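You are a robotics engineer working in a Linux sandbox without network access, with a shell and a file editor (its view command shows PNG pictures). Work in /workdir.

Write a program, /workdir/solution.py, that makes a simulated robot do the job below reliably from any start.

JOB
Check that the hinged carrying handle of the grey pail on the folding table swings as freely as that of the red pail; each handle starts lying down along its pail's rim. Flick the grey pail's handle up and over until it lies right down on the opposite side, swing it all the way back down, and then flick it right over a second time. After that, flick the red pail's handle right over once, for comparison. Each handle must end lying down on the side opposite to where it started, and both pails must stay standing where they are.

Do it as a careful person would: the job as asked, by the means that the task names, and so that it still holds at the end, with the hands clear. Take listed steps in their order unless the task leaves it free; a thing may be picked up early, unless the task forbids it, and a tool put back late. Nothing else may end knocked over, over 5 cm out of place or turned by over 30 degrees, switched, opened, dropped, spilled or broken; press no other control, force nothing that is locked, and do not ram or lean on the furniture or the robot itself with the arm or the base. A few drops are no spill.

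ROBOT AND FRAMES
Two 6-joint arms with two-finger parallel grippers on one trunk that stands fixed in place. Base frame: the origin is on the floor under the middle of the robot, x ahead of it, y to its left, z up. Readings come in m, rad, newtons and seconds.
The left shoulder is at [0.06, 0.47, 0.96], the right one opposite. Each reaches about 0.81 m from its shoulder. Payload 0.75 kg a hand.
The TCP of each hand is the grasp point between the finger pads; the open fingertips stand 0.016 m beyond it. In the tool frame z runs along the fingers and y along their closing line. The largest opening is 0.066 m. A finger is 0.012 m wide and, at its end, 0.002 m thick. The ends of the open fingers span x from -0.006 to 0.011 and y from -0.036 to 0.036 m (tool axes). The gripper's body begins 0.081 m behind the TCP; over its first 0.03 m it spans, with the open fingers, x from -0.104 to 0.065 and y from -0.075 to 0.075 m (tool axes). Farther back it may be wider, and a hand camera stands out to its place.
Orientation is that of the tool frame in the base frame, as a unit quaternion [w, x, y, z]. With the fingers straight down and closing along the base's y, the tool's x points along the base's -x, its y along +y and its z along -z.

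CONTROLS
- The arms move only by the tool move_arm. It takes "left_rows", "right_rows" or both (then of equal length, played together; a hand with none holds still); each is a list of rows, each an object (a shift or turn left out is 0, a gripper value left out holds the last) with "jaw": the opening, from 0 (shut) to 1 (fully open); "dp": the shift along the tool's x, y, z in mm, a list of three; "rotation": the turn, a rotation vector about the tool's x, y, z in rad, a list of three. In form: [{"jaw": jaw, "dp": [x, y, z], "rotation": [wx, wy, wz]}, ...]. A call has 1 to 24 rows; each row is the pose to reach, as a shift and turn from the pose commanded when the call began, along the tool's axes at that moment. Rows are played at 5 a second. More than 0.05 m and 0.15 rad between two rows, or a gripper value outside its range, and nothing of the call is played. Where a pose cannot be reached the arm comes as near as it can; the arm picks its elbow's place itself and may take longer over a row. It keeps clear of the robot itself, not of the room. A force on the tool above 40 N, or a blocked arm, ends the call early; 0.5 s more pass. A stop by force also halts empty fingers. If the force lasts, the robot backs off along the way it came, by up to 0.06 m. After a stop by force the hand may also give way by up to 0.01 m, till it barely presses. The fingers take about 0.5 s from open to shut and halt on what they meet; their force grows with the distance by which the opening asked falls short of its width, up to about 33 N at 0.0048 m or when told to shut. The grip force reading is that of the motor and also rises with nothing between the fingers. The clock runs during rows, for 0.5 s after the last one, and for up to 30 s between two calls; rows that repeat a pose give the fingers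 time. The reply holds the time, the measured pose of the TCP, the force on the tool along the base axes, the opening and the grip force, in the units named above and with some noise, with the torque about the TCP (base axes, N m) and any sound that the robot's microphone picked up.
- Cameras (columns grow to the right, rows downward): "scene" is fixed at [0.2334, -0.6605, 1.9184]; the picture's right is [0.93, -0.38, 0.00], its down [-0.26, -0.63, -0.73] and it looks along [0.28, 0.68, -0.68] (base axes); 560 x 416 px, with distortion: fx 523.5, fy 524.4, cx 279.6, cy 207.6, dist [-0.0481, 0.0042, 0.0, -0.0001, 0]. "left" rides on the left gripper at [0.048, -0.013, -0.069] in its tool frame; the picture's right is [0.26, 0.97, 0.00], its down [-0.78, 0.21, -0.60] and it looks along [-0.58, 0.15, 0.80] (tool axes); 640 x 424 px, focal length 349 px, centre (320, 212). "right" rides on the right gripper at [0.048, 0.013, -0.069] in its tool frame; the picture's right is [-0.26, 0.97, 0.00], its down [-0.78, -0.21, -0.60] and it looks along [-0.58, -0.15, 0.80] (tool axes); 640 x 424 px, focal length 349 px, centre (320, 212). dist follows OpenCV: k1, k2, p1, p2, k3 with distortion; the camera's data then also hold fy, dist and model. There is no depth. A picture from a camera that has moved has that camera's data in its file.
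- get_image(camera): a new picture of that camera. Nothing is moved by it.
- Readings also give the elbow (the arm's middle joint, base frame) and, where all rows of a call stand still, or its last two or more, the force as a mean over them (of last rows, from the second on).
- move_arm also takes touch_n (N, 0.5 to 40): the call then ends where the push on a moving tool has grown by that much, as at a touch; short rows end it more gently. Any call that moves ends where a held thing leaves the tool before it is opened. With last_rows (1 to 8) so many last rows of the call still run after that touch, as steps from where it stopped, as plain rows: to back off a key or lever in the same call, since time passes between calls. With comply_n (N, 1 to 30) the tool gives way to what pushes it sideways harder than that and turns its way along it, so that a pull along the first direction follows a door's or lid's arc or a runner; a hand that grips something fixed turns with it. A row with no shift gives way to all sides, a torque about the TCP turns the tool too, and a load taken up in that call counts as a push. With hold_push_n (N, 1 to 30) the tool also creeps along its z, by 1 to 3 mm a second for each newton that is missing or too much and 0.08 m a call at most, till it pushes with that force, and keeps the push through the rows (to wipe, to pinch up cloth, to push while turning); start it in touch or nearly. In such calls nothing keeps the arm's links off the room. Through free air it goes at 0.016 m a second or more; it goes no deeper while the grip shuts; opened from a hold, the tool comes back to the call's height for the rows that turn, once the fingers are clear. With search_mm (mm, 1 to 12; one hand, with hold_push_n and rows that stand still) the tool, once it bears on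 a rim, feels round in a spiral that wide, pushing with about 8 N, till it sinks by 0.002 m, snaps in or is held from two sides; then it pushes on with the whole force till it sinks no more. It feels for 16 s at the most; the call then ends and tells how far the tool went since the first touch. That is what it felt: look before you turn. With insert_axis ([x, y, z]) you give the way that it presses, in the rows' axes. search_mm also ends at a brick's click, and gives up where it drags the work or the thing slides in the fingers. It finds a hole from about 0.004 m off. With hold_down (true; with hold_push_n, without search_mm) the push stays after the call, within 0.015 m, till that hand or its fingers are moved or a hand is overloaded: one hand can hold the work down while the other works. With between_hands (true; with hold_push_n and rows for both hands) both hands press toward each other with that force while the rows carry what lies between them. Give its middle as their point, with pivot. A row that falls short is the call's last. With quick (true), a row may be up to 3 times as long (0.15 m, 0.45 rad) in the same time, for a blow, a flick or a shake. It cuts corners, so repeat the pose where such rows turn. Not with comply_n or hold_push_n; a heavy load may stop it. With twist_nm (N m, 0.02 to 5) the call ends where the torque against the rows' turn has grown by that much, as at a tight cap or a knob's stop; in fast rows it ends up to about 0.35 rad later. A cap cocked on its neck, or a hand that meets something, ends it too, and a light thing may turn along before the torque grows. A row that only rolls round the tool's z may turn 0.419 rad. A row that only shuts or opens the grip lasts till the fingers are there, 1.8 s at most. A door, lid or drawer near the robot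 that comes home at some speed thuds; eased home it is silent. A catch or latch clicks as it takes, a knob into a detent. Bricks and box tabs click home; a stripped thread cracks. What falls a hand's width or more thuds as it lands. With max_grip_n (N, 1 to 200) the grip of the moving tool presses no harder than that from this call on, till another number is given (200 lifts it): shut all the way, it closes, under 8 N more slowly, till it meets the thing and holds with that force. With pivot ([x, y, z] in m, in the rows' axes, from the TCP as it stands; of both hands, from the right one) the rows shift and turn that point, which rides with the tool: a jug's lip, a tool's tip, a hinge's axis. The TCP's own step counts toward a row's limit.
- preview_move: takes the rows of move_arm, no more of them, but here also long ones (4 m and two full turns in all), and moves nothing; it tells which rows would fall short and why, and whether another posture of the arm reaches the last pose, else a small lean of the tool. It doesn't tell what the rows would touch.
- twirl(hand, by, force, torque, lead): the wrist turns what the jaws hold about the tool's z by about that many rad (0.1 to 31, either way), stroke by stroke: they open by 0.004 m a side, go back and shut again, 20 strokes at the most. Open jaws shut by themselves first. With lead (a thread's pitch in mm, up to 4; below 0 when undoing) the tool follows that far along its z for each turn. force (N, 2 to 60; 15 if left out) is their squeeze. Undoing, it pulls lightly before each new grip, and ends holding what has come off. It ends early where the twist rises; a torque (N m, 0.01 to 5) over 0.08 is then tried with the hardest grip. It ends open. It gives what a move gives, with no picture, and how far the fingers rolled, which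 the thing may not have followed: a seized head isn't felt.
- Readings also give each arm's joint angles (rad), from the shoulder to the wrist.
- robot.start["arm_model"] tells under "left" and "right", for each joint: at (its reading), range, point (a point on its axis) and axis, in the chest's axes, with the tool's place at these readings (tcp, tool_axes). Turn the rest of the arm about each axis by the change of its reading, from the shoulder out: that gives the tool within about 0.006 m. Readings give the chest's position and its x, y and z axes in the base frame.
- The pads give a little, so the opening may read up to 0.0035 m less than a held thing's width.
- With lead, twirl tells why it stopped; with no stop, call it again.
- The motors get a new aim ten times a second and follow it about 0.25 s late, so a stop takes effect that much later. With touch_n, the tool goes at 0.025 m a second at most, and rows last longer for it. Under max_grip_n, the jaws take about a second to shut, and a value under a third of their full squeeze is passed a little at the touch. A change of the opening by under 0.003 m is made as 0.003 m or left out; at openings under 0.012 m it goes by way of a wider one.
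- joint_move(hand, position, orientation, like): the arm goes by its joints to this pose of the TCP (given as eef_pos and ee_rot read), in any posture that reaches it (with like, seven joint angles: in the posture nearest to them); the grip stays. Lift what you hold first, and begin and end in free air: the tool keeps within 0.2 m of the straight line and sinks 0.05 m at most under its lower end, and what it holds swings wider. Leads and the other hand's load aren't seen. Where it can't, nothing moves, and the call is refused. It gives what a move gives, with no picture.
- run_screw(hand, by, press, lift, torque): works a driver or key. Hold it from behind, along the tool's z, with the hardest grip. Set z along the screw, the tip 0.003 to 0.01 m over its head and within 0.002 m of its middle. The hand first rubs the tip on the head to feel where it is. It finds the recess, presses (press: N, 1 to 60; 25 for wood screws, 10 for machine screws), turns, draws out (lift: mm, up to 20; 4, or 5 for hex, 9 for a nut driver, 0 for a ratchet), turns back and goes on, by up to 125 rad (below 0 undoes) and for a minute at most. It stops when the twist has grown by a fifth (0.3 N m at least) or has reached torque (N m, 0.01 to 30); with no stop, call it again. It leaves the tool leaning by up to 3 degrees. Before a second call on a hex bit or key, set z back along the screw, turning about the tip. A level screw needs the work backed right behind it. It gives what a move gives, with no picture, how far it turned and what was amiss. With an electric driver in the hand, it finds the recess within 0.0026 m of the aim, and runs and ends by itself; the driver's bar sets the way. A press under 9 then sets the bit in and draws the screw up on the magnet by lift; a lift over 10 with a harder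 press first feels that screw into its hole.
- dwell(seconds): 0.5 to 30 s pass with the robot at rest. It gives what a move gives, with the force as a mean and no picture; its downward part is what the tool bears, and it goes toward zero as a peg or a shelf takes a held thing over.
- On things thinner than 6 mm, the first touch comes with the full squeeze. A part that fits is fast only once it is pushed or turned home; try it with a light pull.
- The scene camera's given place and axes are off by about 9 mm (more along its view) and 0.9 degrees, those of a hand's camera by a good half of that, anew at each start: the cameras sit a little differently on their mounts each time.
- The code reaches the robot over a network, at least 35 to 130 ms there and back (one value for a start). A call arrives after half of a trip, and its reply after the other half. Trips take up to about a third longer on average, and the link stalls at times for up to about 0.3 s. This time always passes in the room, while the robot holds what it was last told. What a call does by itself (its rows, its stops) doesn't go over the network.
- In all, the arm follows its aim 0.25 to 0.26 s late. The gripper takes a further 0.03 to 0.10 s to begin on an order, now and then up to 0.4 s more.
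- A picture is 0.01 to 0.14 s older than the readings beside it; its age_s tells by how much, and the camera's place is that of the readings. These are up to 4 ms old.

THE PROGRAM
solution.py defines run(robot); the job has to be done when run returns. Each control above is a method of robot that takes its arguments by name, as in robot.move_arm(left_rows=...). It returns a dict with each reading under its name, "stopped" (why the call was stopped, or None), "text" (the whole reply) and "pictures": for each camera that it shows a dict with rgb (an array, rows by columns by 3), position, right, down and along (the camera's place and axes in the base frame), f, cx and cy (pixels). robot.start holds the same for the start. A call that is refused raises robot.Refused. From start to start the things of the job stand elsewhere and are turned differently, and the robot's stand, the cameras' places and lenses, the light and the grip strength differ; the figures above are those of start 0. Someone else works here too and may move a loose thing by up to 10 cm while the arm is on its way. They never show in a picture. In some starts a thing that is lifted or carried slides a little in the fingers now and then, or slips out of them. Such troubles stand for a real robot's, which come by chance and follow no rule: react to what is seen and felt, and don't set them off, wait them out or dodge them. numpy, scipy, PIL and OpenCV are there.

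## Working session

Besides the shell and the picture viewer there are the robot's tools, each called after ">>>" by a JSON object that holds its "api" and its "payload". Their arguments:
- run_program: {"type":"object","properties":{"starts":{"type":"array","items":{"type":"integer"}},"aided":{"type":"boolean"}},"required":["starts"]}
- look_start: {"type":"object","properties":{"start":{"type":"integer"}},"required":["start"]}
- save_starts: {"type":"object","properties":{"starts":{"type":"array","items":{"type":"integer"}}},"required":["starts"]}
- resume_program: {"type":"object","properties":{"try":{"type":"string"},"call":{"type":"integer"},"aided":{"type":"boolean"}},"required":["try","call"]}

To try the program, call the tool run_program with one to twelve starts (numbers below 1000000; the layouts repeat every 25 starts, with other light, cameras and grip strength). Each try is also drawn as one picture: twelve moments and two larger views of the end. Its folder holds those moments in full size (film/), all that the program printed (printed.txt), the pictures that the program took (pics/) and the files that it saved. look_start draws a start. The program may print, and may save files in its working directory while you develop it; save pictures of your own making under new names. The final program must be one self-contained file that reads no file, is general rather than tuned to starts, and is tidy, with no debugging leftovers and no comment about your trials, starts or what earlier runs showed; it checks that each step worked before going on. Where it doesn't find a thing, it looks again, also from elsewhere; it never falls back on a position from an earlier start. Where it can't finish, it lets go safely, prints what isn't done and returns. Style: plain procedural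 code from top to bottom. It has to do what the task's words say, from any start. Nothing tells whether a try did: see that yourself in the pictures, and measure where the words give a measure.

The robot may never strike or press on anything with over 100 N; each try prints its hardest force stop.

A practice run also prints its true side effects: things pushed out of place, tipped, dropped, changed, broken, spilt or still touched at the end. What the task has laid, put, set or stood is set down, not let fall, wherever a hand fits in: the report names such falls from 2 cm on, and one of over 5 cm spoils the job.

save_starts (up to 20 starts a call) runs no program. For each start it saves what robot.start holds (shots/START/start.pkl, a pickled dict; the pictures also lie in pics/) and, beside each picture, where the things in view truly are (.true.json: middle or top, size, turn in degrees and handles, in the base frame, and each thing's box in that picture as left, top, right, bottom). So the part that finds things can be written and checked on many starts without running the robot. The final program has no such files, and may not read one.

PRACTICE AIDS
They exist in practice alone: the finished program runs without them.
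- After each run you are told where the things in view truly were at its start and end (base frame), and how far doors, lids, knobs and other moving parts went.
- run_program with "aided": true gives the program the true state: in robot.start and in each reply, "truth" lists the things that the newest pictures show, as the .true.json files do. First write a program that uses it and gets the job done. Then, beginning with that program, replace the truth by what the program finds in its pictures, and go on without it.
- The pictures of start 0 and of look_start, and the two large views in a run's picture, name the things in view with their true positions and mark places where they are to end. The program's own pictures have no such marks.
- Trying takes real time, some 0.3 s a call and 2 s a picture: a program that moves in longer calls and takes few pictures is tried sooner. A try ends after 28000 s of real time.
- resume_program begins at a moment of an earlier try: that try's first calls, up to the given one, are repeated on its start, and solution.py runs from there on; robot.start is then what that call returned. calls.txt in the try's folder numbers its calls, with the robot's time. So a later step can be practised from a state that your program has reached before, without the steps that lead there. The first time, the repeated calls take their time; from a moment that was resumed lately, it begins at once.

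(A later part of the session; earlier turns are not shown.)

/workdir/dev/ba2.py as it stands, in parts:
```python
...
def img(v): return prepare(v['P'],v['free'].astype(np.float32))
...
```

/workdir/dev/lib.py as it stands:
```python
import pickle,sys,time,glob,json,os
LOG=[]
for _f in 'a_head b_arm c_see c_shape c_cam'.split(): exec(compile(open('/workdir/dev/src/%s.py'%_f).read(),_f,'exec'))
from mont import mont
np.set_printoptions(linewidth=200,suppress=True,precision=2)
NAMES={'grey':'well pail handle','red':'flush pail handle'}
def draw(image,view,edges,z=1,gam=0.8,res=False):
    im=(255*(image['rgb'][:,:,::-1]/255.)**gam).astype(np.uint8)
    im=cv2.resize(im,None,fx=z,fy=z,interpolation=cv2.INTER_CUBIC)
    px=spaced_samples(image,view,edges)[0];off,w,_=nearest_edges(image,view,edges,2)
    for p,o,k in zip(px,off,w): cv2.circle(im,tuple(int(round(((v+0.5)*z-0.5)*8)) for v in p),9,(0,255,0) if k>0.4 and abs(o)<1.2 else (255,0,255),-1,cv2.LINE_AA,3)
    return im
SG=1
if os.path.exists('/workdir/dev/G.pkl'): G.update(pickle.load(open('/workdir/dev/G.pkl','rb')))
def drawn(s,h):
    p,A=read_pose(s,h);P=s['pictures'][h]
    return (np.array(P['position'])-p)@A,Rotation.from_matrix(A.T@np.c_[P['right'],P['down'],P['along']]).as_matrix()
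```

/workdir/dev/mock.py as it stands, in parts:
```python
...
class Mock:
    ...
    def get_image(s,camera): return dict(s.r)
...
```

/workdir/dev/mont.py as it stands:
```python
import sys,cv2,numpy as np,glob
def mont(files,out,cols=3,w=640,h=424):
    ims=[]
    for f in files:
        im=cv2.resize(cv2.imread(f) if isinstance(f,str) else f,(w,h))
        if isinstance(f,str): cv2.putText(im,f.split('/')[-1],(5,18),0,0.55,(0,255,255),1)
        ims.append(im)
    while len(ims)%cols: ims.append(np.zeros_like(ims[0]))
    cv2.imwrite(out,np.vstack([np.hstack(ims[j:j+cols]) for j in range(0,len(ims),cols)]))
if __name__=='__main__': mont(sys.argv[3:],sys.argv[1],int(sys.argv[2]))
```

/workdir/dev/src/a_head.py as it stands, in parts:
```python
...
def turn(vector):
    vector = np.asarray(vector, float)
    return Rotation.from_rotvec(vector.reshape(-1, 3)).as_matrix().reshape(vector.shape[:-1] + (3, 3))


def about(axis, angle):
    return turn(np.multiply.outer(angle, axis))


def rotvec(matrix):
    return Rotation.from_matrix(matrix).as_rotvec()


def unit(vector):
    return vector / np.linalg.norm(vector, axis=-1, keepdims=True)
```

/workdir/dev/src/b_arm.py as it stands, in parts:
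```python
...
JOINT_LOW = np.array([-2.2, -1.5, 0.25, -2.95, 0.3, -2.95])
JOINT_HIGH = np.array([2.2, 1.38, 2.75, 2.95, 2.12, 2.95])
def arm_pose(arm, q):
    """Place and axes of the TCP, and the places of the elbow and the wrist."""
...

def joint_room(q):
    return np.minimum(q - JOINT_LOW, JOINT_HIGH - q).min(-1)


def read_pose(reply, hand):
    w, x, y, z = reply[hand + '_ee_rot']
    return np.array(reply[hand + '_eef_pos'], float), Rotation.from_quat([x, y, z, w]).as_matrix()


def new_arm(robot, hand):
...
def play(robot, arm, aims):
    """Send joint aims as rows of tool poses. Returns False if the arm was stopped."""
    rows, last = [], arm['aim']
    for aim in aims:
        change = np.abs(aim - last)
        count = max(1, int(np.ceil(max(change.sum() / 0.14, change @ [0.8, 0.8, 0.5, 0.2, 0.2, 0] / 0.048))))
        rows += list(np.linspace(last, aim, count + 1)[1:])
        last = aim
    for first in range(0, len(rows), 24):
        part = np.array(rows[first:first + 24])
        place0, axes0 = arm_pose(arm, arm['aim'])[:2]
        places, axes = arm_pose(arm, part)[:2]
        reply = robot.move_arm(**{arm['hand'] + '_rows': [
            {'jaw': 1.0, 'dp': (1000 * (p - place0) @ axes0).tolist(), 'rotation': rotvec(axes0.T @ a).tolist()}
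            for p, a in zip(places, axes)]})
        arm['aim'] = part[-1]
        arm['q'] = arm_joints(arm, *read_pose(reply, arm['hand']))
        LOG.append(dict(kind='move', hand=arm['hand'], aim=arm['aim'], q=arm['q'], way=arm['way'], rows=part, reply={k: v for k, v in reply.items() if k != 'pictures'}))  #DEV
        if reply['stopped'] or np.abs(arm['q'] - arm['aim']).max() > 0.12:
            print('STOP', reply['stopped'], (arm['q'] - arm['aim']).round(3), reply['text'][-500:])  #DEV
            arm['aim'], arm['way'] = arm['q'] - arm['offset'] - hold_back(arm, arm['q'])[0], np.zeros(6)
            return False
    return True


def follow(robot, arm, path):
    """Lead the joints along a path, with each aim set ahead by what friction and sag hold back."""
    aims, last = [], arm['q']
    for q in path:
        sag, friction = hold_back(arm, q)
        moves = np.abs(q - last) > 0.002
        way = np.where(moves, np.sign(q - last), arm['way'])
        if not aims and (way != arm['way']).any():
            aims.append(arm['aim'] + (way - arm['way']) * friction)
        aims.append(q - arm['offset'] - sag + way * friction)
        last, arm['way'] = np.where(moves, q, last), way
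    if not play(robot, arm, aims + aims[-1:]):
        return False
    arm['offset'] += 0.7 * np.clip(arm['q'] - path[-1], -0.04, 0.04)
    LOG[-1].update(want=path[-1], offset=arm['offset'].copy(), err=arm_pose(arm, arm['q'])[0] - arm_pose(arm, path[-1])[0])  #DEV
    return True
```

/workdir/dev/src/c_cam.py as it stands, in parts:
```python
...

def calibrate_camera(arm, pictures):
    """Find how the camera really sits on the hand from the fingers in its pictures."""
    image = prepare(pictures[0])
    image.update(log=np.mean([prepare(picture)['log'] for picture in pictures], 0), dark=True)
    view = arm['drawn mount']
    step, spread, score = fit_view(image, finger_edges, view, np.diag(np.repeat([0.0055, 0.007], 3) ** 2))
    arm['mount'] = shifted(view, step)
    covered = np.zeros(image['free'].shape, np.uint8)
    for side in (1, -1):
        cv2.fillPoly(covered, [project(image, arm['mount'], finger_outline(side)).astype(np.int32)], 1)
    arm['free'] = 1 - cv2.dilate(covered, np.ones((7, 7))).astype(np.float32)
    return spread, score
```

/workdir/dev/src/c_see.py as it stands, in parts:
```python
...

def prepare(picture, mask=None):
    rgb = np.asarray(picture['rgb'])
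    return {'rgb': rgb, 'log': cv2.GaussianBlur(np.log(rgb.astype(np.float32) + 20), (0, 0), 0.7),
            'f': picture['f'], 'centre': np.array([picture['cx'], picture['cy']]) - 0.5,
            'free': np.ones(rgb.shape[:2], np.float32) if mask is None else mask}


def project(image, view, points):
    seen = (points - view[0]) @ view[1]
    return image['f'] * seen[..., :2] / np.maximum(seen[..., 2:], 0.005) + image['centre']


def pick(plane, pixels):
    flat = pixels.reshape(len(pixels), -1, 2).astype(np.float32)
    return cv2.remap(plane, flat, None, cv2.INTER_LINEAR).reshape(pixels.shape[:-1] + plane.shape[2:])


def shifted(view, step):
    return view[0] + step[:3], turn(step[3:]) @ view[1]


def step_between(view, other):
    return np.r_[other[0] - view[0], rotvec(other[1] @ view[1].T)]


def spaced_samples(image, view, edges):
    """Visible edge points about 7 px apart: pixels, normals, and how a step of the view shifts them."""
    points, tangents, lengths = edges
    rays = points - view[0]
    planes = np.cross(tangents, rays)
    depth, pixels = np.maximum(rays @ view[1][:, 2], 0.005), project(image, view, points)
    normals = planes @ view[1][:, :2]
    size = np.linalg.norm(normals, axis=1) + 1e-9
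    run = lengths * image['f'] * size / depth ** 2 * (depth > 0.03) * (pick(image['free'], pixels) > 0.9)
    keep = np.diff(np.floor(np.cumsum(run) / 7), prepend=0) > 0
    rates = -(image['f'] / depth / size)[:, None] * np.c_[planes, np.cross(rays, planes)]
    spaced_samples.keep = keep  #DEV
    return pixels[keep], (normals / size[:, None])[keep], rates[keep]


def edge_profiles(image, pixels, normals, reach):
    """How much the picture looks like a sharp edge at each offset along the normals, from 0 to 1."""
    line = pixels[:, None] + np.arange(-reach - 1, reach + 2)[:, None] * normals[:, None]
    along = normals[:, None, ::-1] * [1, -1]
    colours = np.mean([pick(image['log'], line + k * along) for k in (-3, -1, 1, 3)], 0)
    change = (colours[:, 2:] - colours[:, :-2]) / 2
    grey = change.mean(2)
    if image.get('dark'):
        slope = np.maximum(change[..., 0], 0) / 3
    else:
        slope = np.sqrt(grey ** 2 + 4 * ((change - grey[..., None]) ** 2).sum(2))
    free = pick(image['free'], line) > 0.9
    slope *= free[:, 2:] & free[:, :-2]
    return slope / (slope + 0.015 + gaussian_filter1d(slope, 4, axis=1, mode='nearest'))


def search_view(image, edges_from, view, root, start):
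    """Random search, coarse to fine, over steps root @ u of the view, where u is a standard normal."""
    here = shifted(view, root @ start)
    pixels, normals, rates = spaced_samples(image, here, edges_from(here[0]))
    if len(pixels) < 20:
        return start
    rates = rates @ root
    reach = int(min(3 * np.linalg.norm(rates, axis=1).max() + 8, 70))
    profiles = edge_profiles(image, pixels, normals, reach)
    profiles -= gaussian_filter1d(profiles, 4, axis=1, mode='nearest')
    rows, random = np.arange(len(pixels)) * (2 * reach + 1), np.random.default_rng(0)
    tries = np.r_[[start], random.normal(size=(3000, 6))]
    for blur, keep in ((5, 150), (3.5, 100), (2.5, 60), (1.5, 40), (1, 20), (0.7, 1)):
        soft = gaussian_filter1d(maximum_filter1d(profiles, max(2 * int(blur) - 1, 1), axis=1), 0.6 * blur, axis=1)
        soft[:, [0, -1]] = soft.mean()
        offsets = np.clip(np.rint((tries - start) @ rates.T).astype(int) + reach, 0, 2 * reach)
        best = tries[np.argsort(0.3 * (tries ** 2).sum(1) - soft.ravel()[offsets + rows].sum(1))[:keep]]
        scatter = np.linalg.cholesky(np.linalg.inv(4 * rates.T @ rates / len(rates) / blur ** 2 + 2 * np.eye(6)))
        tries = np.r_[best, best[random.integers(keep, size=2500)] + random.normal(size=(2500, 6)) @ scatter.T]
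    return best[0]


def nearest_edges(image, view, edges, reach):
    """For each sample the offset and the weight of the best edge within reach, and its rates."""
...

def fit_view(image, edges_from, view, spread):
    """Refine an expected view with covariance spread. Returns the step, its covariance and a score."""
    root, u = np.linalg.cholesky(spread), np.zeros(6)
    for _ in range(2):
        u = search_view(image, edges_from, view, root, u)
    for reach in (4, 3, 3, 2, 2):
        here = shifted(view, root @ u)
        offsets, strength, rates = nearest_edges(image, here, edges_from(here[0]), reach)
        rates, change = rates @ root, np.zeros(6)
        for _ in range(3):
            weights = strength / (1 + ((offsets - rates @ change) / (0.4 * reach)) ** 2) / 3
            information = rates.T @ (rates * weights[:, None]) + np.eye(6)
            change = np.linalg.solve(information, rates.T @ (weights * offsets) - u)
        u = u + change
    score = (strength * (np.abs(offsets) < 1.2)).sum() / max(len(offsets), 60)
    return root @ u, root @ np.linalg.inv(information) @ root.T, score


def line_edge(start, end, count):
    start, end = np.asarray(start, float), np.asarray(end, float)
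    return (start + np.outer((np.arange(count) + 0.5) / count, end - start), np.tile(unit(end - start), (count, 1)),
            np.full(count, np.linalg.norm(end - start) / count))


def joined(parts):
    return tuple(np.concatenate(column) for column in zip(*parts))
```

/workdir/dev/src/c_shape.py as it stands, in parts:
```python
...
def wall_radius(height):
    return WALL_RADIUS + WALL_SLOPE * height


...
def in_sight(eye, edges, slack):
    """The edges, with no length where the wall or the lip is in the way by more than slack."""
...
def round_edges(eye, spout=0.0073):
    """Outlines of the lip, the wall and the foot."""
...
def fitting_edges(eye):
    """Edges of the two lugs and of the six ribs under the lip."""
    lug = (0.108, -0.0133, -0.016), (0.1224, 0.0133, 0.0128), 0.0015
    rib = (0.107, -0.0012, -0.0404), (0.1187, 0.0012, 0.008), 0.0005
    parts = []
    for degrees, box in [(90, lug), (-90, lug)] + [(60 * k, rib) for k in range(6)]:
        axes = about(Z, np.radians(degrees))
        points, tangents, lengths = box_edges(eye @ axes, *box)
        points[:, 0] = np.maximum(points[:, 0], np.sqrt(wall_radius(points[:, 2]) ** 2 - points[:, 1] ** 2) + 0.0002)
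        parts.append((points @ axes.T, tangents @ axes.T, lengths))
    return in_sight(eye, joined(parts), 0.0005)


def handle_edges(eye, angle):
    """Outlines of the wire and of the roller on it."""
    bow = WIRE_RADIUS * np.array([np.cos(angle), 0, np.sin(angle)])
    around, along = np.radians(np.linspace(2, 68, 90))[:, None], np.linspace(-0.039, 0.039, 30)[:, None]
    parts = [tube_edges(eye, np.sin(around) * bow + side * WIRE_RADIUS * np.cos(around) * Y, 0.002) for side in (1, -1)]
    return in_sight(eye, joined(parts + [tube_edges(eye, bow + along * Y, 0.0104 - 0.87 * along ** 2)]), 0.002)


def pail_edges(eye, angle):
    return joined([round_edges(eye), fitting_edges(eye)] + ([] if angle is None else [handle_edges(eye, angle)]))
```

View /tmp/m.png

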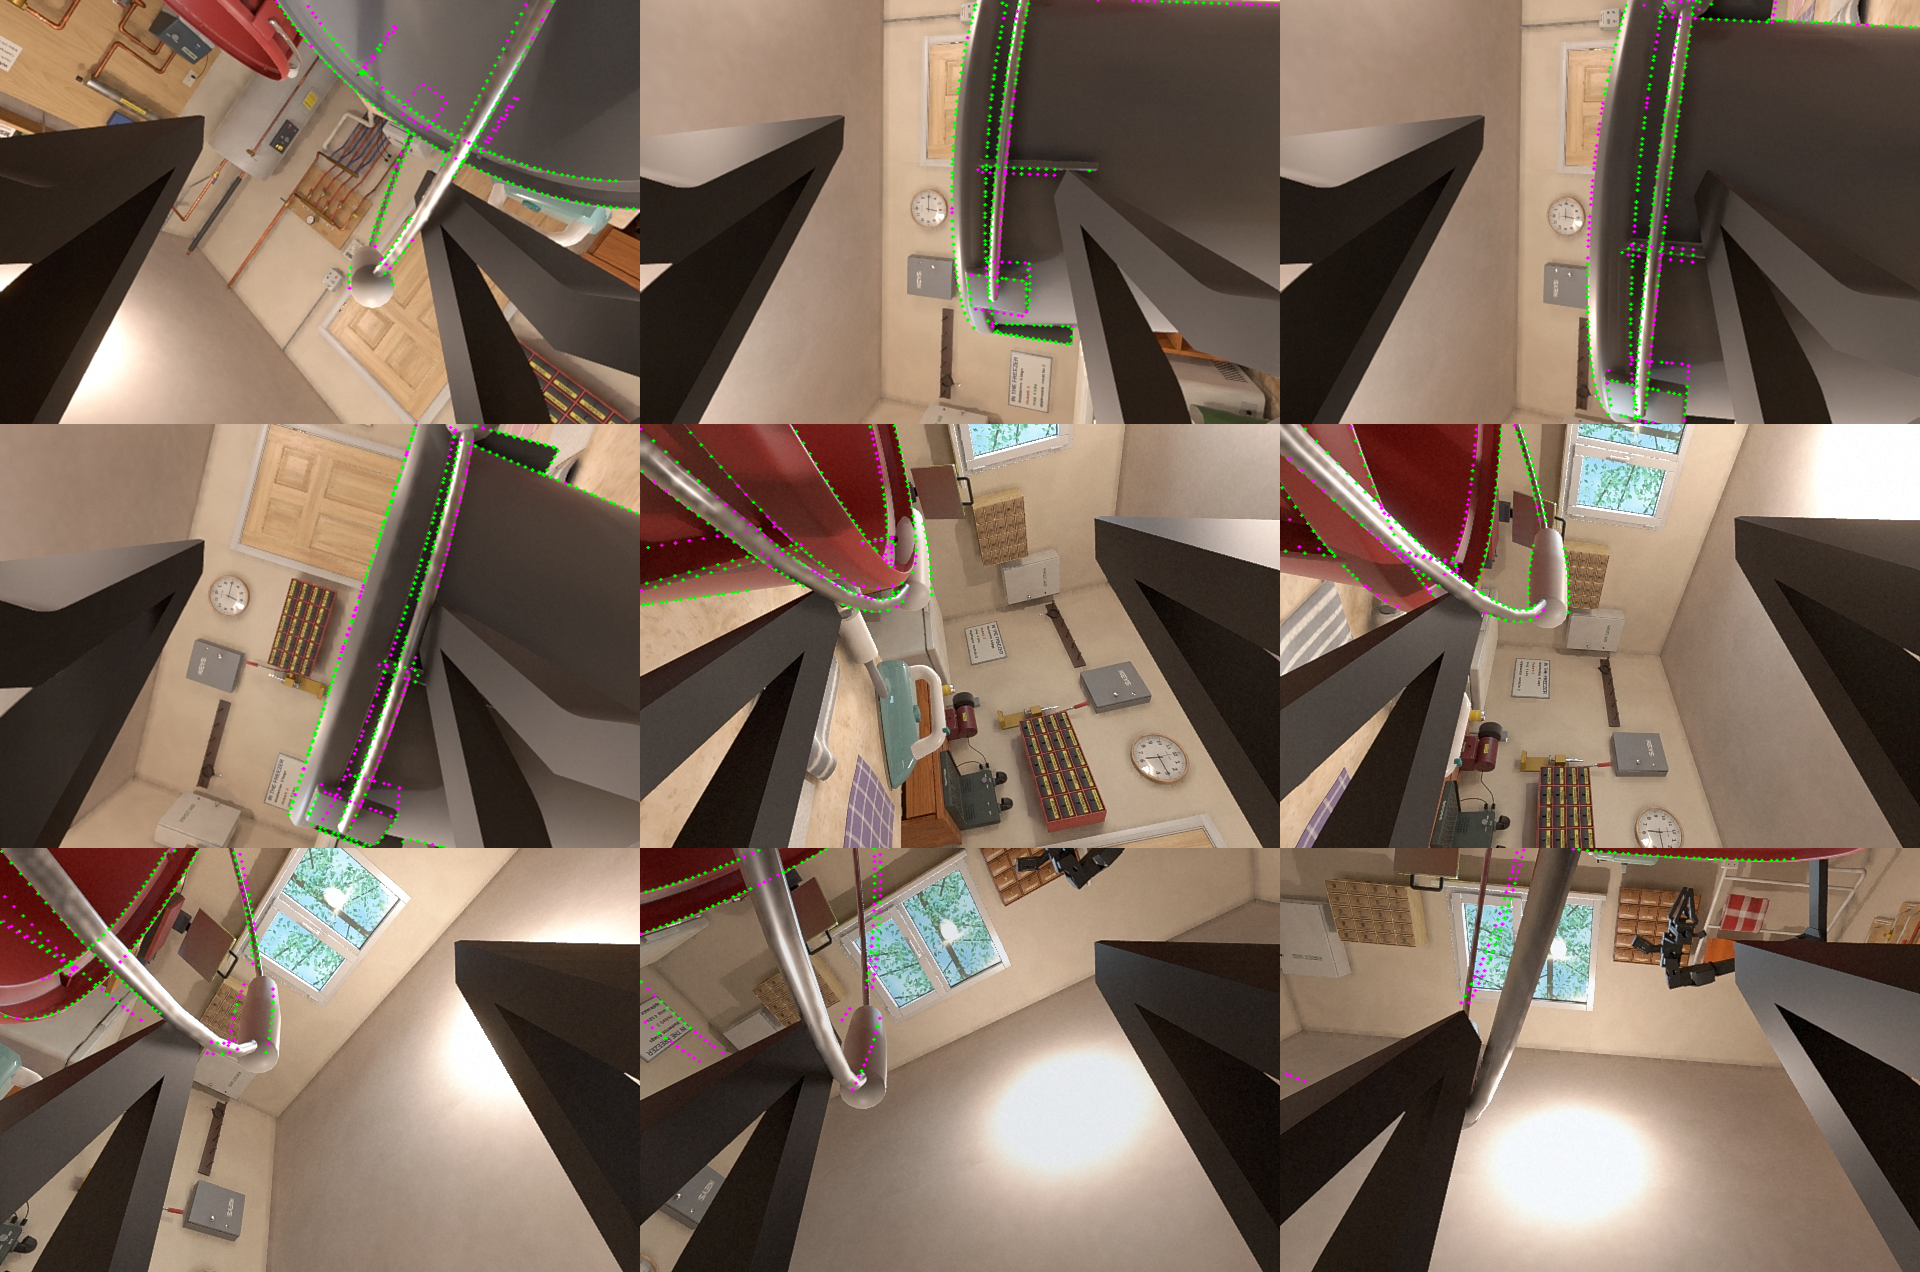

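```bash
cd /workdir/dev; python - <<'E'
s=open('src/c_shape.py').read()
s=s.replace("return in_sight(eye, joined(parts), 0.0005)","return in_sight(eye, joined(parts), 0.0)")
open('src/c_shape.py','w').write(s)
s=open('src/c_see.py').read()
a=s.index('def edge_profiles');b=s.index('def search_view')
s=s[:a]+'''def edge_profiles(image, pixels, normals, reach):
    """How much the picture looks like a sharp edge at each offset along the normals, from 0 to 1."""
    line = pixels[:, None] + np.arange(-reach - 1, reach + 2)[:, None] * normals[:, None]
    along = normals[:, None, ::-1] * [1, -1]
    colours = np.mean([pick(image['log'], line + k * along) for k in (-2.3, 0, 2.3)], 0)
    free = pick(image['free'], line) > 0.9
    change = (colours[:, 2:] - colours[:, :-2]) / 2 * (free[:, 2:] & free[:, :-2])[..., None]
    linked = (np.linalg.norm(np.diff(pixels, axis=0), axis=1) < 14) & ((normals[1:] * normals[:-1]).sum(1) > 0.9)
    for _ in range(PASSES):
        flow = np.diff(change, axis=0) * linked[:, None, None] / 3
        change[:-1] += flow
        change[1:] -= flow
    grey = change.mean(2)
    if image.get('dark'):
        slope = np.maximum(change[..., 0], 0) / 3
    else:
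        slope = np.sqrt(grey ** 2 + CHROMA * ((change - grey[..., None]) ** 2).sum(2))
    return slope / (slope + FLOOR + gaussian_filter1d(slope, 4, axis=1, mode='nearest'))


'''+s[b:]
s=s.replace("def prepare(","PASSES, FLOOR, CHROMA = 2, 0.01, 4  #DEV\n\n\ndef prepare(")
open('src/c_see.py','w').write(s)
E
cat > tscore.py <<'E'
from ba2 import *
import lib
rng=np.random.default_rng(0)
W=[v for v in V if v['run'][:3]=='016'][::4]+[v for v in V if v['run'][:3]=='014' and v['i'] in (1,2,3,4,12,13,14,15,23,24,25,26)]
def contrast(I,view,th):
    px,n,_=spaced_samples(I,view,pail_edges(view[0],th))
    if len(px)<5: return 0
    p=edge_profiles(I,px,n,12);m=maximum_filter1d(p,3,axis=1)
    return (m[:,12]-m[:,np.r_[2:9,16:23]].mean(1)).sum()/max(len(px),60)
for cfg in eval(sys.argv[1]):
    lib.PASSES,lib.FLOOR,lib.CHROMA=cfg;good=[];bad=[];dev=[];S=np.diag(np.repeat([0.003,0.012],3)**2);rng=np.random.default_rng(0)
    for v in W:
        I=img(v);f=lambda e:pail_edges(e,v['th']);vs=[]
        for k in range(2):
            v0=shifted(v['view'],rng.normal(size=6)*np.repeat([0.002,0.008],3));st,_,sc=fit_view(I,f,v0,S);vs.append(shifted(v0,st))
        good.append((sc,contrast(I,vs[1],v['th'])));a=-v['view'][0]*(1-0.12/np.linalg.norm(v['view'][0]));d=step_between(*vs);dev.append(np.linalg.norm(d[:3]+np.cross(d[3:],a))*1e3)
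        v0=shifted(v['view'],np.r_[unit(rng.normal(size=2))*rng.uniform(0.03,0.1),0,0,0,0]);st,_,sc=fit_view(I,f,v0,S);bad.append((sc,contrast(I,shifted(v0,st),v['th'])))
    good=np.array(good);bad=np.array(bad)
    print(cfg,'score good',np.percentile(good[:,0],[0,5,50]),'bad',np.percentile(bad[:,0],[50,95,100]),'contrast good',np.percentile(good[:,1],[0,5,50]),'bad',np.percentile(bad[:,1],[50,95,100]),'dev',np.percentile(dev,[50,90,100]),flush=True)
E
(python tscore.py "[(0,0.015,4),(2,0.01,4),(2,0.02,4),(2,0.01,2)]" > /tmp/a.txt & python tscore.py "[(1,0.015,4),(4,0.01,4),(4,0.005,4),(8,0.01,4)]" > /tmp/b.txt; wait); cat /tmp/a.txt /tmp/b.txt
```

```text
(0, 0.015, 4) score good [0.46 0.61 0.76] bad [0.32 0.52 0.69] contrast good [0.14 0.18 0.24] bad [0.05 0.13 0.17] dev [0.41 1.42 4.06]
(2, 0.01, 4) score good [0.49 0.63 0.78] bad [0.35 0.51 0.55] contrast good [0.14 0.18 0.24] bad [0.06 0.12 0.14] dev [0.34 1.11 2.36]
(2, 0.02, 4) score good [0.43 0.6  0.76] bad [0.29 0.49 0.68] contrast good [0.15 0.19 0.25] bad [0.06 0.14 0.19] dev [0.37 1.55 3.9 ]
(2, 0.01, 2) score good [0.46 0.64 0.78] bad [0.33 0.52 0.54] contrast good [0.11 0.19 0.25] bad [0.06 0.12 0.15] dev [0.36 1.56 5.63]
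(1, 0.015, 4) score good [0.44 0.62 0.77] bad [0.3  0.49 0.69] contrast good [0.14 0.19 0.25] bad [0.06 0.14 0.18] dev [0.51 1.73 2.35]
(4, 0.01, 4) score good [0.5  0.64 0.8 ] bad [0.33 0.53 0.64] contrast good [0.14 0.19 0.25] bad [0.06 0.13 0.16] dev [0.33 1.82 5.8 ]
(4, 0.005, 4) score good [0.52 0.64 0.81] bad [0.41 0.54 0.59] contrast good [0.14 0.18 0.23] bad [0.06 0.12 0.16] dev [0.3  1.08 3.66]
(8, 0.01, 4) score good [0.5  0.64 0.8 ] bad [0.36 0.53 0.64] contrast good [0.14 0.18 0.25] bad [0.06 0.12 0.17] dev [0.37 1.03 2.49]
```

```bash
cd /workdir/dev; python - <<'E'
s=open('src/c_see.py').read()
s=s.replace("PASSES, FLOOR, CHROMA = 2, 0.01, 4  #DEV\n\n\n","").replace("range(PASSES)","range(3)").replace("FLOOR","0.008")
a=s.index("    grey = change.mean(2)");b=s.index("    return slope / (slope")
s=s[:a]+"    slope = np.maximum(change[..., 0], 0) / 3 if image.get('dark') else colour_slope(change)\n"+s[b:]
s=s.replace("def edge_profiles",'''def colour_slope(change):
    grey = change.mean(-1)
    return np.sqrt(grey ** 2 + 4 * ((change - grey[..., None]) ** 2).sum(-1))


def edge_profiles''')
a=s.index('def fit_view');b=s.index('def line_edge')
s=s[:a]+'''def evidence(image, view, edges, slack=1):
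    """How much better the edges match where they are than a little aside: the sum and the mean."""
    pixels, normals, _ = spaced_samples(image, view, edges)
    if not len(pixels):
        return 0.0, 0.0
    profiles = maximum_filter1d(edge_profiles(image, pixels, normals, 12), 2 * slack + 1, axis=1)
    total = (profiles[:, 12] - profiles[:, np.r_[2:9, 16:23]].mean(1)).sum()
    return total, total / max(len(pixels), 60)


def fit_view(image, edges_from, view, spread):
    """Refine an expected view with covariance spread; information and pull tell what the picture says of it."""
    root, u = np.linalg.cholesky(spread), np.zeros(6)
    for _ in range(2):
        u = search_view(image, edges_from, view, root, u)
    for reach in (4, 3, 3, 2, 2):
        here = shifted(view, root @ u)
        offsets, strength, rates = nearest_edges(image, here, edges_from(here[0]), reach)
        for _ in range(3):
            weights = strength / (1 + (offsets / (0.4 * reach)) ** 2) / 5
            information = rates.T @ (rates * weights[:, None])
            change = np.linalg.solve(root.T @ information @ root + np.eye(6), root.T @ rates.T @ (weights * offsets) - u)
            u, offsets = u + change, offsets - rates @ root @ change
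    here = shifted(view, root @ u)
    total, score = evidence(image, here, edges_from(here[0]))
    return {'view': here, 'information': information, 'pull': rates.T @ (weights * offsets),
            'total': total, 'score': score, 'surprise': u @ u}


'''+s[b:]
s=s.replace("    spaced_samples.keep = keep  #DEV\n","")
open('src/c_see.py','w').write(s)
s=open('src/c_cam.py').read()
a=s.index("    view = arm['drawn mount']");b=s.index("    covered =")
s=s[:a]+'''    fit = fit_view(image, finger_edges, arm['drawn mount'], np.diag(np.repeat([0.0055, 0.007], 3) ** 2))
    arm['mount'], arm['mount score'] = fit['view'], fit['score']
'''+s[b:].replace("    return spread, score\n","")
open('src/c_cam.py','w').write(s)
E
cat > src/c_find.py <<'E'

# ---------------------------------------------------------------- knowing where things are
# One Kalman filter holds the errors of each arm's joint readings and each pail's x, y, z and turn.

JOINT_DOUBT = np.array([0.018, 0.005, 0.006, 0.04, 0.025, 0.04])
VIEW_NOISE = np.diag(np.repeat([0.0004, 0.003], 3) ** 2)
GOOD_FIT = 0.13


def new_world(robot):
    state = np.zeros(20)
    world = {'state': state, 'spread': np.diag(np.r_[JOINT_DOUBT, JOINT_DOUBT, np.ones(8)] ** 2), 'arms': [], 'pails': []}
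    for hand, first in (('left', 0), ('right', 6)):
        arm = dict(new_arm(robot, hand), error=state[first:first + 6], slots=np.arange(first, first + 6))
        place, axes = read_pose(robot.start, hand)
        picture = robot.start['pictures'][hand]
        camera = np.c_[picture['right'], picture['down'], picture['along']]
        arm['drawn mount'] = (picture['position'] - place) @ axes, turn(rotvec(axes.T @ camera))
        arm['pictures'] = [picture]
        calibrate_camera(arm, arm['pictures'])
        world['arms'].append(arm)
    for colour, first in (('grey', 12), ('red', 16)):
        world['pails'].append({'colour': colour, 'pose': state[first:first + 4], 'slots': np.arange(first, first + 4),
                               'found': False, 'angle': LYING, 'seen by': None})
    return world


def add_doubt(world, thing, doubt):
    world['spread'][thing['slots'], thing['slots']] += np.square(doubt)


def camera_view(arm, pose):
    """The view of the arm's camera in the frame of a pail with this pose."""
    place, axes = arm_pose(arm, arm['q'] + arm['error'])[:2]
    frame = about(Z, pose[3])
    return (place + axes @ arm['mount'][0] - pose[:3]) @ frame, frame.T @ axes @ arm['mount'][1]


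def view_rates(world, arm, pail):
    """How the view of the pail changes with the filter's state."""
    view, rates = camera_view(arm, pail['pose']), np.zeros((6, len(world['state'])))
    for slot in np.r_[arm['slots'], pail['slots']]:
        world['state'][slot] += 1e-6
        rates[:, slot] = step_between(view, camera_view(arm, pail['pose'])) / 1e-6
        world['state'][slot] -= 1e-6
    return rates


def expected_spread(world, arm, pail):
    rates = view_rates(world, arm, pail)
    return rates @ world['spread'] @ rates.T + VIEW_NOISE


def loose_spread(view, shift, tilt, spin):
    """Covariance of a view where the pail may be shifted, tilted and spun about its middle."""
    rates = np.block([[np.eye(3), np.cross(np.eye(3), view[0]).T], [np.zeros((3, 3)), np.eye(3)]])
    return rates @ np.diag(np.square([shift, shift, shift, tilt, tilt, spin])) @ rates.T


def absorb(world, arm, pail, fit):
    """Update the filter with a fitted view."""
    damping = np.linalg.inv(np.eye(6) + fit['information'] @ VIEW_NOISE)
    information, pull = damping @ fit['information'], damping @ fit['pull']
    before, known = world['state'].copy(), np.linalg.inv(world['spread'])
    for _ in range(4):
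        rates, miss = view_rates(world, arm, pail), step_between(camera_view(arm, pail['pose']), fit['view'])
        world['spread'] = np.linalg.inv(known + rates.T @ information @ rates)
        world['state'] += world['spread'] @ (rates.T @ (information @ miss + pull) + known @ (before - world['state']))
    add_doubt(world, arm, 0.0007)
    add_doubt(world, pail, [0.0003, 0.0003, 0.0003, 0.002])


def take_image(robot, arm):
    reply = robot.get_image(camera=arm['hand'])
    picture = reply['pictures'][arm['hand']]
    LOG.append(dict(kind='pic', hand=arm['hand'], P=picture, q=arm['q'], truth=reply.get('truth')))  #DEV
    if arm['mount score'] < 0.2 and len(arm['pictures']) < 5:
        arm['pictures'].append(picture)
        calibrate_camera(arm, arm['pictures'])
    return prepare(picture, arm['free'])


def edge_maps(image):
    """For eight directions of the normal, how much each pixel is like an edge."""
    down, right = np.gradient(image['log'], axis=(0, 1))
    maps = []
    for angle in np.arange(8) * np.pi / 8:
        change = (np.cos(angle) * right + np.sin(angle) * down).astype(np.float32)
        aside = (np.cos(angle) * down - np.sin(angle) * right).astype(np.float32)
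        slope = colour_slope(change)
        edge = slope / (slope + 0.015 + 2 * colour_slope(aside)) * image['free']
        maps.append((cv2.GaussianBlur(edge, (0, 0), 2) - cv2.GaussianBlur(edge, (0, 0), 8)) * image['free'])
    return np.array(maps)


def likely_places(image, view, places):
    """Those of the places where the picture best shows the rim and the flanks of a pail."""
    maps, scores = edge_maps(image), []
    turns = np.linspace(0, 2 * np.pi, 41)
    rim = np.c_[LIP_RADIUS * np.cos(turns), LIP_RADIUS * np.sin(turns), np.full(41, 0.019)]
    heights = np.linspace(-0.05, -0.2, 9)[:, None]
    for part in np.array_split(places, len(places) // 5000 + 1):
        toward = (view[0] - part) * [1, 1, 0]
        ratio = np.minimum(wall_radius(view[0][2] - part[:, 2]) / np.linalg.norm(toward, axis=1), 1)[:, None]
        flanks = [ratio * unit(toward) + side * np.sqrt(1 - ratio ** 2) * np.cross(Z, unit(toward)) for side in (1, -1)]
        score = 0
        for line in [rim] + [flank[:, None] * wall_radius(heights) + heights * Z for flank in flanks]:
            pixels = project(image, view, part[:, None] + line)
            run = np.diff(pixels, axis=1)
            column, row = np.moveaxis(np.rint(pixels[:, 1:] - run / 2).astype(int), -1, 0)
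            inside = (column >= 0) & (column < maps.shape[2]) & (row >= 0) & (row < maps.shape[1])
            direction = np.rint(np.arctan2(run[..., 0], -run[..., 1]) * 8 / np.pi).astype(int) % 8
            score = score + (maps[direction, row * inside, column * inside] * inside).sum(1)
        scores.append(score)
    scores, best = np.concatenate(scores), []
    for _ in range(8):
        best.append(places[scores.argmax()])
        rays = unit(places - view[0]) - unit(best[-1] - view[0])
        scores[(np.linalg.norm(rays, axis=1) < 0.04) & (np.linalg.norm(places - best[-1], axis=1) < 0.06)] = -np.inf
    return best


def colour_in(image, view):
    """The colour of the pail in this view: grey, red or neither."""
    turns = np.linspace(0, 2 * np.pi, 24)
    body = np.concatenate([np.c_[r * np.cos(turns), r * np.sin(turns), np.full(24, z)] for r, z in ((0.1, 0), (0.08, -0.19))])
    inside = np.zeros(image['free'].shape, np.uint8)
    cv2.fillConvexPoly(inside, cv2.convexHull(project(image, view, body).astype(np.int32)), 1)
    colours = image['log'][(inside > 0) & (image['free'] > 0)]
    if len(colours) < 500:
        return None
    redness = np.median(colours[:, 0] - colours[:, 1])
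    colour_in.info = redness, np.median(colours[:, 1] - colours[:, 2]), np.median(colours)  #DEV
    return 'red' if redness > 0.45 else 'grey' if abs(redness) < 0.3 else None


def spun(view, angle):
    frame = about(Z, angle)
    return view[0] @ frame, frame.T @ view[1]


def locate(world, arm, image, pails, places):
    """Search the picture for these pails at the places, and enter those that are found."""
    rounds = []
    for place in likely_places(image, camera_view(arm, np.zeros(4)), places):
        view = camera_view(arm, np.r_[place, 0])
        fit = fit_view(image, lambda eye: round_edges(eye, 0), view, loose_spread(view, 0.012, 0.04, 0.001))
        rounds.append(dict(fit, place=place, colour=colour_in(image, fit['view'])))
        note('round', place, rounds[-1]['colour'], fit['total'], fit['score'], getattr(colour_in, 'info', 0))  #DEV
    for pail in pails:
        matches = [fit for fit in rounds if fit['colour'] == pail['colour'] and fit['score'] > GOOD_FIT]
        if not matches:
            continue
        best = max(matches, key=lambda fit: fit['total'])
        angle = None if pail['found'] else LYING
        turns = pail['pose'][3] + np.radians(np.arange(-70, 70, 1.5) if pail['found'] else np.arange(-180, 180, 1.5))
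        totals = np.array([evidence(image, view, pail_edges(view[0], angle), 2)[0]
                           for view in (spun(best['view'], spin) for spin in turns)])
        peaks = np.flatnonzero(totals == maximum_filter1d(totals, 9))
        fits = []
        for spin in turns[peaks[np.argsort(-totals[peaks])[:5]]]:
            view = spun(best['view'], spin)
            fit = fit_view(image, lambda eye: pail_edges(eye, angle), view, loose_spread(view, 0.003, 0.015, 0.03))
            fits.append(dict(fit, pose=np.r_[best['place'], spin]))
        fit = max(fits, key=lambda fit: fit['total'])
        note('locate', pail['colour'], [(round(np.degrees(f['pose'][3])), round(f['total'], 1), round(f['score'], 2)) for f in fits])  #DEV
        if fit['score'] > GOOD_FIT:
            pail['pose'][:], pail['found'], pail['lost'] = fit['pose'], True, False
            add_doubt(world, pail, 0.2)
            absorb(world, arm, pail, fit)


def handle_angle(image, view):
    """The angle at which the handle shows best, or None if it does not show."""
    angles = np.linspace(LYING, np.pi - LYING, 187)
    totals = np.array([evidence(image, view, handle_edges(view[0], angle))[0] for angle in angles])
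    note('angle', np.degrees(angles[totals.argmax()]), totals.max(), 'ends', totals[:3].max(), totals[-3:].max(), 'mid', totals[12:-12].max())  #DEV
    return angles[totals.argmax()] if totals.max() > 4 else None


def grid(middle, reach):
    steps = [np.arange(-r, r + 1e-6, step) for r, step in zip(reach, (0.006, 0.006, 0.0125))]
    return middle + np.stack(np.meshgrid(*steps), -1).reshape(-1, 3)

E
python - <<'E'
s=open('/workdir/dev/src/b_arm.py').read()
s=s.replace('''def joint_room(q):
    return np.minimum(q - JOINT_LOW, JOINT_HIGH - q).min(-1)''','''def joint_room(arm, q):
    return np.minimum(q - arm['error'] - JOINT_LOW, JOINT_HIGH + arm['error'] - q).min(-1)''')
s=s.replace('''    aims, last = [], arm['q']
    for q in path:''','''    aims, last, path = [], arm['q'], np.asarray(path) - arm['error']
    for q in path:''')
s=s.replace("print('STOP', reply","note('STOP', reply")
open('/workdir/dev/src/b_arm.py','w').write(s)
E
sed -i "s/c_shape c_cam'/c_shape c_cam c_find'/" lib.py
cat >> lib.py <<'E'
NOTES=[]
def fmt(v):
    if isinstance(v,(float,np.floating)): return '%.3f'%v if abs(v)<2 else '%.1f'%v
    if isinstance(v,np.ndarray): return np.array2string(v,precision=3)
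    if isinstance(v,(tuple,list)): return '('+' '.join(map(fmt,v))+')'
    return str(v)
def note(*a): NOTES.append(' '.join(map(fmt,a)))
class Rb: pass
E
cat > tloc.py <<'E'
from lib import *
for r in sorted(glob.glob('../runs/016_*'))[int(sys.argv[1])::2]:
    log=pickle.load(open(r+'/log.pkl','rb'));rb=Rb();rb.start=log[0]['start']
    for l in [l for l in log if l['kind']=='pic'][::5]:
        w=new_world(rb);arm=w['arms'][l['hand']=='right'];arm['q']=l['q'];I=prepare(l['P'],arm['free']);t0=time.time();NOTES.clear()
        locate(w,arm,I,w['pails'],grid(np.array([0.55,0,1.1]),(0.25,0.45,0.05)));out=''
        for p in w['pails']:
            t=l['truth'][NAMES[p['colour']]];yaw=np.arctan2(t['axis'][1],t['axis'][0])-np.pi/2
            out+=' | %s'%p['colour']+(' %s %.0f'%(((p['pose'][:3]-t['pivot'])*1e3).round(),(np.degrees(p['pose'][3]-yaw)+180)%360-180) if p['found'] else ' -')
        print(r[-7:],l['name'],'%.0fs'%(time.time()-t0),out,[n[7:80] for n in NOTES if n[:3]=='loc'],'mount %.2f'%arm['mount score'])
        if len(sys.argv)>2: print('\n'.join(NOTES))
E
(python tloc.py 0 > /tmp/a.txt 2>&1 & python tloc.py 1 > /tmp/b.txt 2>&1; wait); cat /tmp/a.txt /tmp/b.txt | cut -c1-260
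```

```text
_start0 grey 4s  | grey [-3. -7.  3.] -1 | red - ['grey ((57 66.0 0.240) (178 52.1 0.190) (154 49.7 0.180) (-123 49.1 0.200)'] mount 0.64
_start0 grey 4s  | grey [-7. -1.  2.] -1 | red - ['grey ((56 78.5 0.240) (74 62.0 0.190) (40 59.6 0.190) (-124 55.7 0.220) ('] mount 0.64
_start0 grey 4s  | grey [-1.  1. -1.] -1 | red - ['grey ((57 88.5 0.250) (48 79.2 0.220) (82 73.2 0.190) (117 74.5 0.210) (1'] mount 0.64
_start0 red 4s  | grey [-14.   9.   1.] 2 | red [  4.  17. -31.] -94 ['grey ((60 26.1 0.230) (120 24.8 0.190) (-120 22.7 0.140) (0 23.8 0.160) (', 'red ((-146 30.1 0.130) (-114 30.8 0.130) (-122 30.4 0.130) (-94 31.9 0.15'] mount 0.63
_start0 red 4s  | grey - | red - ['grey ((0 16.4 0.110) (60 16.9 0.130) (122 15.6 0.110) (-180 14.7 0.100) (', 'red ((-18 12.0 0.110) (-2 10.9 0.100) (-180 10.4 0.090) (178 10.5 0.090) '] mount 0.63
_start0 red 3s  | grey - | red - ['red ((70 12.8 0.110) (-108 12.2 0.080) (111 11.8 0.100) (132 12.7 0.100) '] mount 0.63
start29 grey 3s  | grey - | red - ['grey ((141 22.0 0.120) (153 20.8 0.120) (-164 19.8 0.120) (-88 19.3 0.140'] mount 0.56
start29 grey 5s  | grey [ 4. 10.  2.] 1 | red [-10.  26.  16.] 40 ['grey ((82 57.5 0.200) (-159 45.7 0.170) (-168 46.9 0.170) (-177 45.1 0.17', 'red ((-12 30.4 0.260) (88 29.6 0.240) (96 27.4 0.220) (9 27.1 0.240) (-26'] mount 0.56
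start29 grey 4s  | grey [ 5. 14. 21.] 60 | red - ['grey ((144 54.2 0.140) (-156 52.2 0.150) (-36 49.4 0.160) (-96 49.6 0.170'] mount 0.56
start29 red 5s  | grey - | red [ 6. -0.  2.] 1 ['grey ((158 14.8 0.080) (146 20.3 0.120) (38 16.5 0.100) (-82 19.4 0.100) ', 'red ((-51 67.8 0.240) (129 62.0 0.190) (-147 57.8 0.180) (153 59.0 0.180)'] mount 0.64
start29 red 3s  | grey - | red [1. 4. 1.] 0 ['red ((-51 58.7 0.230) (-170 52.5 0.200) (-64 49.2 0.190) (177 47.2 0.190)'] mount 0.64
start29 red 5s  | grey - | red [11. -6. -1.] -1 ['grey ((-101 24.4 0.110) (-177 21.4 0.100) (-6 20.7 0.110) (-159 20.4 0.09', 'red ((-53 57.9 0.230) (129 38.9 0.140) (-29 42.6 0.170) (-39 41.2 0.170) '] mount 0.64
_start7 grey 4s  | grey [  2. -12.   1.] -2 | red [ 18. -34. -31.] 61 ['grey ((29 48.3 0.220) (-92 45.5 0.170) (-152 48.0 0.160) (88 45.5 0.180) ', 'red ((2 19.0 0.210) (136 22.7 0.180) (16 21.5 0.220) (152 19.0 0.140) (12'] mount 0.64
_start7 grey 3s  | grey [ 7.  8. -0.] 1 | red [15.  2. -1.] 2 ['grey ((33 70.5 0.270) (153 59.6 0.220) (-147 58.0 0.240) (129 54.3 0.200)', 'red ((78 30.8 0.170) (96 23.9 0.130) (-160 22.4 0.130) (158 18.8 0.110) ('] mount 0.64
_start7 grey 3s  | grey [ 1. -2.  2.] -1 | red [-4. -3.  0.] -102 ['grey ((30 51.6 0.230) (152 40.2 0.150) (-62 33.1 0.130) (-69 33.4 0.140) ', 'red ((-27 20.7 0.200) (-44 19.0 0.180) (-53 18.7 0.180) (156 18.1 0.200) '] mount 0.64
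_start7 red 4s  | grey [10. -3.  3.] -2 | red [ 3. -3. -2.] -1 ['grey ((30 29.8 0.180) (-90 28.0 0.140) (-102 25.7 0.130) (-112 22.9 0.110', 'red ((74 58.6 0.240) (-106 51.7 0.170) (-9 48.7 0.180) (-18 48.5 0.170) ('] mount 0.65
_start7 red 3s  | grey [23. -7. -1.] -138 | red [12. -5. -4.] -2 ['grey ((-108 26.1 0.140) (27 24.1 0.150) (88 20.7 0.140) (72 22.3 0.150) (', 'red ((74 43.3 0.220) (14 41.5 0.190) (134 41.3 0.190) (-105 40.7 0.160) ('] mount 0.65
_start7 red 3s  | grey [ -4.  85. -41.] -124 | red [-5.  2. -4.] -0 ['grey ((40 12.0 0.170) (162 12.0 0.160) (20 11.6 0.140) (-78 11.9 0.130) (', 'red ((75 64.8 0.240) (-165 57.7 0.180) (-105 56.9 0.170) (15 52.0 0.210) '] mount 0.65
_start1 grey 6s  | grey [1. 1. 2.] 2 | red [ 9. -1.  5.] 121 ['grey ((10 66.1 0.250) (129 63.6 0.210) (-171 61.6 0.210) (70 59.2 0.230) ', 'red ((10 42.2 0.200) (129 43.3 0.180) (-110 38.2 0.190) (72 39.1 0.160) ('] mount 0.68
_start1 grey 4s  | grey [ 6. -2.  1.] 2 | red - ['grey ((9 57.5 0.270) (-171 49.5 0.240) (129 47.0 0.210) (-51 45.4 0.260) '] mount 0.68
_start1 grey 4s  | grey [7. 1. 3.] 1 | red - ['grey ((10 56.8 0.230) (130 50.5 0.180) (-170 48.3 0.180) (108 49.3 0.170)'] mount 0.68
_start1 red 5s  | grey [-14.  15.   5.] 1 | red [-6. 16.  1.] 1 ['grey ((10 32.4 0.170) (-108 29.7 0.130) (-14 25.9 0.130) (-168 25.6 0.120', 'red ((10 50.9 0.250) (130 47.9 0.270) (-110 48.5 0.220) (-50 45.5 0.200) '] mount 0.70
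_start1 red 5s  | grey - | red - ['grey ((60 10.7 0.100) (104 10.7 0.100) (72 10.4 0.100) (38 9.7 0.090) (11', 'red ((147 15.0 0.100) (88 13.5 0.100) (154 11.1 0.070) (-98 16.4 0.100) ('] mount 0.70
_start1 red 4s  | grey - | red [ 4. 10.  3.] -0 ['red ((9 71.4 0.260) (-111 64.9 0.200) (129 61.9 0.230) (-171 63.2 0.200) '] mount 0.70
start34 grey 5s  | grey [ -9. -16.  -0.] -3 | red [-23. -16.   1.] -3 ['grey ((-14 72.8 0.260) (166 67.5 0.200) (4 63.8 0.210) (105 66.3 0.190) (', 'red ((3 32.6 0.170) (124 31.4 0.150) (-57 29.3 0.170) (-117 27.1 0.150) ('] mount 0.66
start34 grey 4s  | grey [-1. -6. -0.] -1 | red - ['grey ((-12 82.1 0.280) (108 80.8 0.230) (168 73.9 0.200) (-132 77.4 0.250'] mount 0.66
start34 grey 3s  | grey [-12.  -5.  -0.] -2 | red - ['grey ((-14 52.1 0.230) (166 38.7 0.170) (82 42.7 0.170) (106 41.4 0.170) '] mount 0.66
start34 red 4s  | grey - | red [-1.  9. -1.] 2 ['red ((9 64.2 0.220) (-171 53.6 0.140) (-51 52.5 0.160) (-111 49.3 0.130) '] mount 0.59
start34 red 3s  | grey - | red - ['red ((154 17.1 0.110) (122 16.5 0.110) (144 16.9 0.110) (136 16.6 0.120) '] mount 0.59
start34 red 4s  | grey - | red [8. 3. 1.] -1 ['red ((4 58.9 0.210) (-115 51.3 0.160) (-92 51.9 0.160) (-18 51.3 0.170) ('] mount 0.59
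```

```bash
cd /workdir/dev; ls src; cat > tloc2.py <<'E'
from lib import *
ims=[]
for r,k in (('016_start0',3),('016_start0',4),('016_start29',0),('016_start29',2),('016_start1',4),('016_start34',4)):
    log=pickle.load(open('../runs/'+r+'/log.pkl','rb'));rb=Rb();rb.start=log[0]['start'];l=[l for l in log if l['kind']=='pic'][::5][k]
    w=new_world(rb);arm=w['arms'][l['hand']=='right'];arm['q']=l['q'];I=prepare(l['P'],arm['free']);NOTES.clear()
    locate(w,arm,I,w['pails'],grid(np.array([0.55,0,1.1]),(0.25,0.45,0.05)))
    print(r,k,l['name'],l['truth'][NAMES[l['name']]]['pivot']);print('\n'.join(n for n in NOTES[:4] if n[:3]=='rou'))
    pl=likely_places(I,camera_view(arm,np.zeros(4)),grid(np.array([0.55,0,1.1]),(0.25,0.45,0.05)))[0];v=camera_view(arm,np.r_[pl,0])
    ims.append(draw(I,v,round_edges(v[0],0)))
mont(ims,'/tmp/m.png',3)
E
python tloc2.py
```

```text
a_head.py
b_arm.py
c_cam.py
c_find.py
c_see.py
c_shape.py
d_plan.py
x_drive.py
x_exp.py
x_views.py
016_start0 3 red [0.55, -0.26, 1.1]
round [ 0.36  -0.282  1.113] grey 1.916 0.032 (0.196 0.186 4.5)
round [ 0.366 -0.282  1.15 ] grey 2.8 0.047 (0.202 0.181 4.6)
round [ 0.36  -0.276  1.075] grey 1.988 0.033 (0.199 0.161 4.5)
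round [0.492 0.066 1.075] grey 15.7 0.189 (0.158 0.091 4.5)
016_start0 4 red [0.55, -0.26, 1.1]
round [0.504 0.372 1.113] grey 10.7 0.178 (0.153 0.082 4.2)
round [0.648 0.354 1.113] red 8.6 0.129 (0.840 0.114 4.3)
round [0.426 0.114 1.125] grey 15.1 0.205 (0.167 0.112 4.3)
round [0.504 0.312 1.113] grey 7.6 0.126 (0.155 0.084 4.2)
016_start29 0 grey [0.562, 0.206, 1.1]
round [ 0.618 -0.03   1.138] grey 12.8 0.173 (0.016 0.050 4.9)
round [ 0.798 -0.138  1.138] grey 14.6 0.162 (-0.003 0.037 5.2)
round [ 0.798 -0.216  1.138] grey 5.3 0.083 (0.001 0.039 5.1)
round [ 0.714 -0.138  1.138] grey 5.9 0.094 (0.007 0.044 5.0)
016_start29 2 grey [0.562, 0.206, 1.1]
round [0.702 0.174 1.062] grey 13.9 0.082 (0.073 0.084 5.4)
round [ 0.546 -0.018  1.062] grey 9.2 0.073 (0.003 0.028 5.2)
round [ 0.654 -0.09   1.05 ] grey 9.2 0.081 (0.001 0.013 5.3)
round [0.564 0.162 1.15 ] grey 18.7 0.151 (0.004 0.026 5.2)
016_start1 4 red [0.55, -0.143, 1.1]
round [0.642 0.444 1.1  ] grey 7.7 0.118 (0.248 0.149 4.8)
round [0.564 0.21  1.113] red 11.7 0.133 (0.817 0.168 4.6)
round [0.57 0.45 1.1 ] grey 8.6 0.131 (0.240 0.147 4.8)
round [0.618 0.384 1.1  ] red 7.2 0.105 (0.709 0.153 4.8)
016_start34 4 red [0.517, -0.18, 1.1]
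round [0.75  0.372 1.1  ] red 8.4 0.127 (0.958 0.174 3.6)
round [0.726 0.312 1.1  ] red 8.7 0.124 (0.958 0.176 3.6)
round [0.774 0.432 1.1  ] red 6.9 0.113 (0.957 0.172 3.7)
round [0.702 0.252 1.1  ] red 10.2 0.135 (0.959 0.179 3.6)
```

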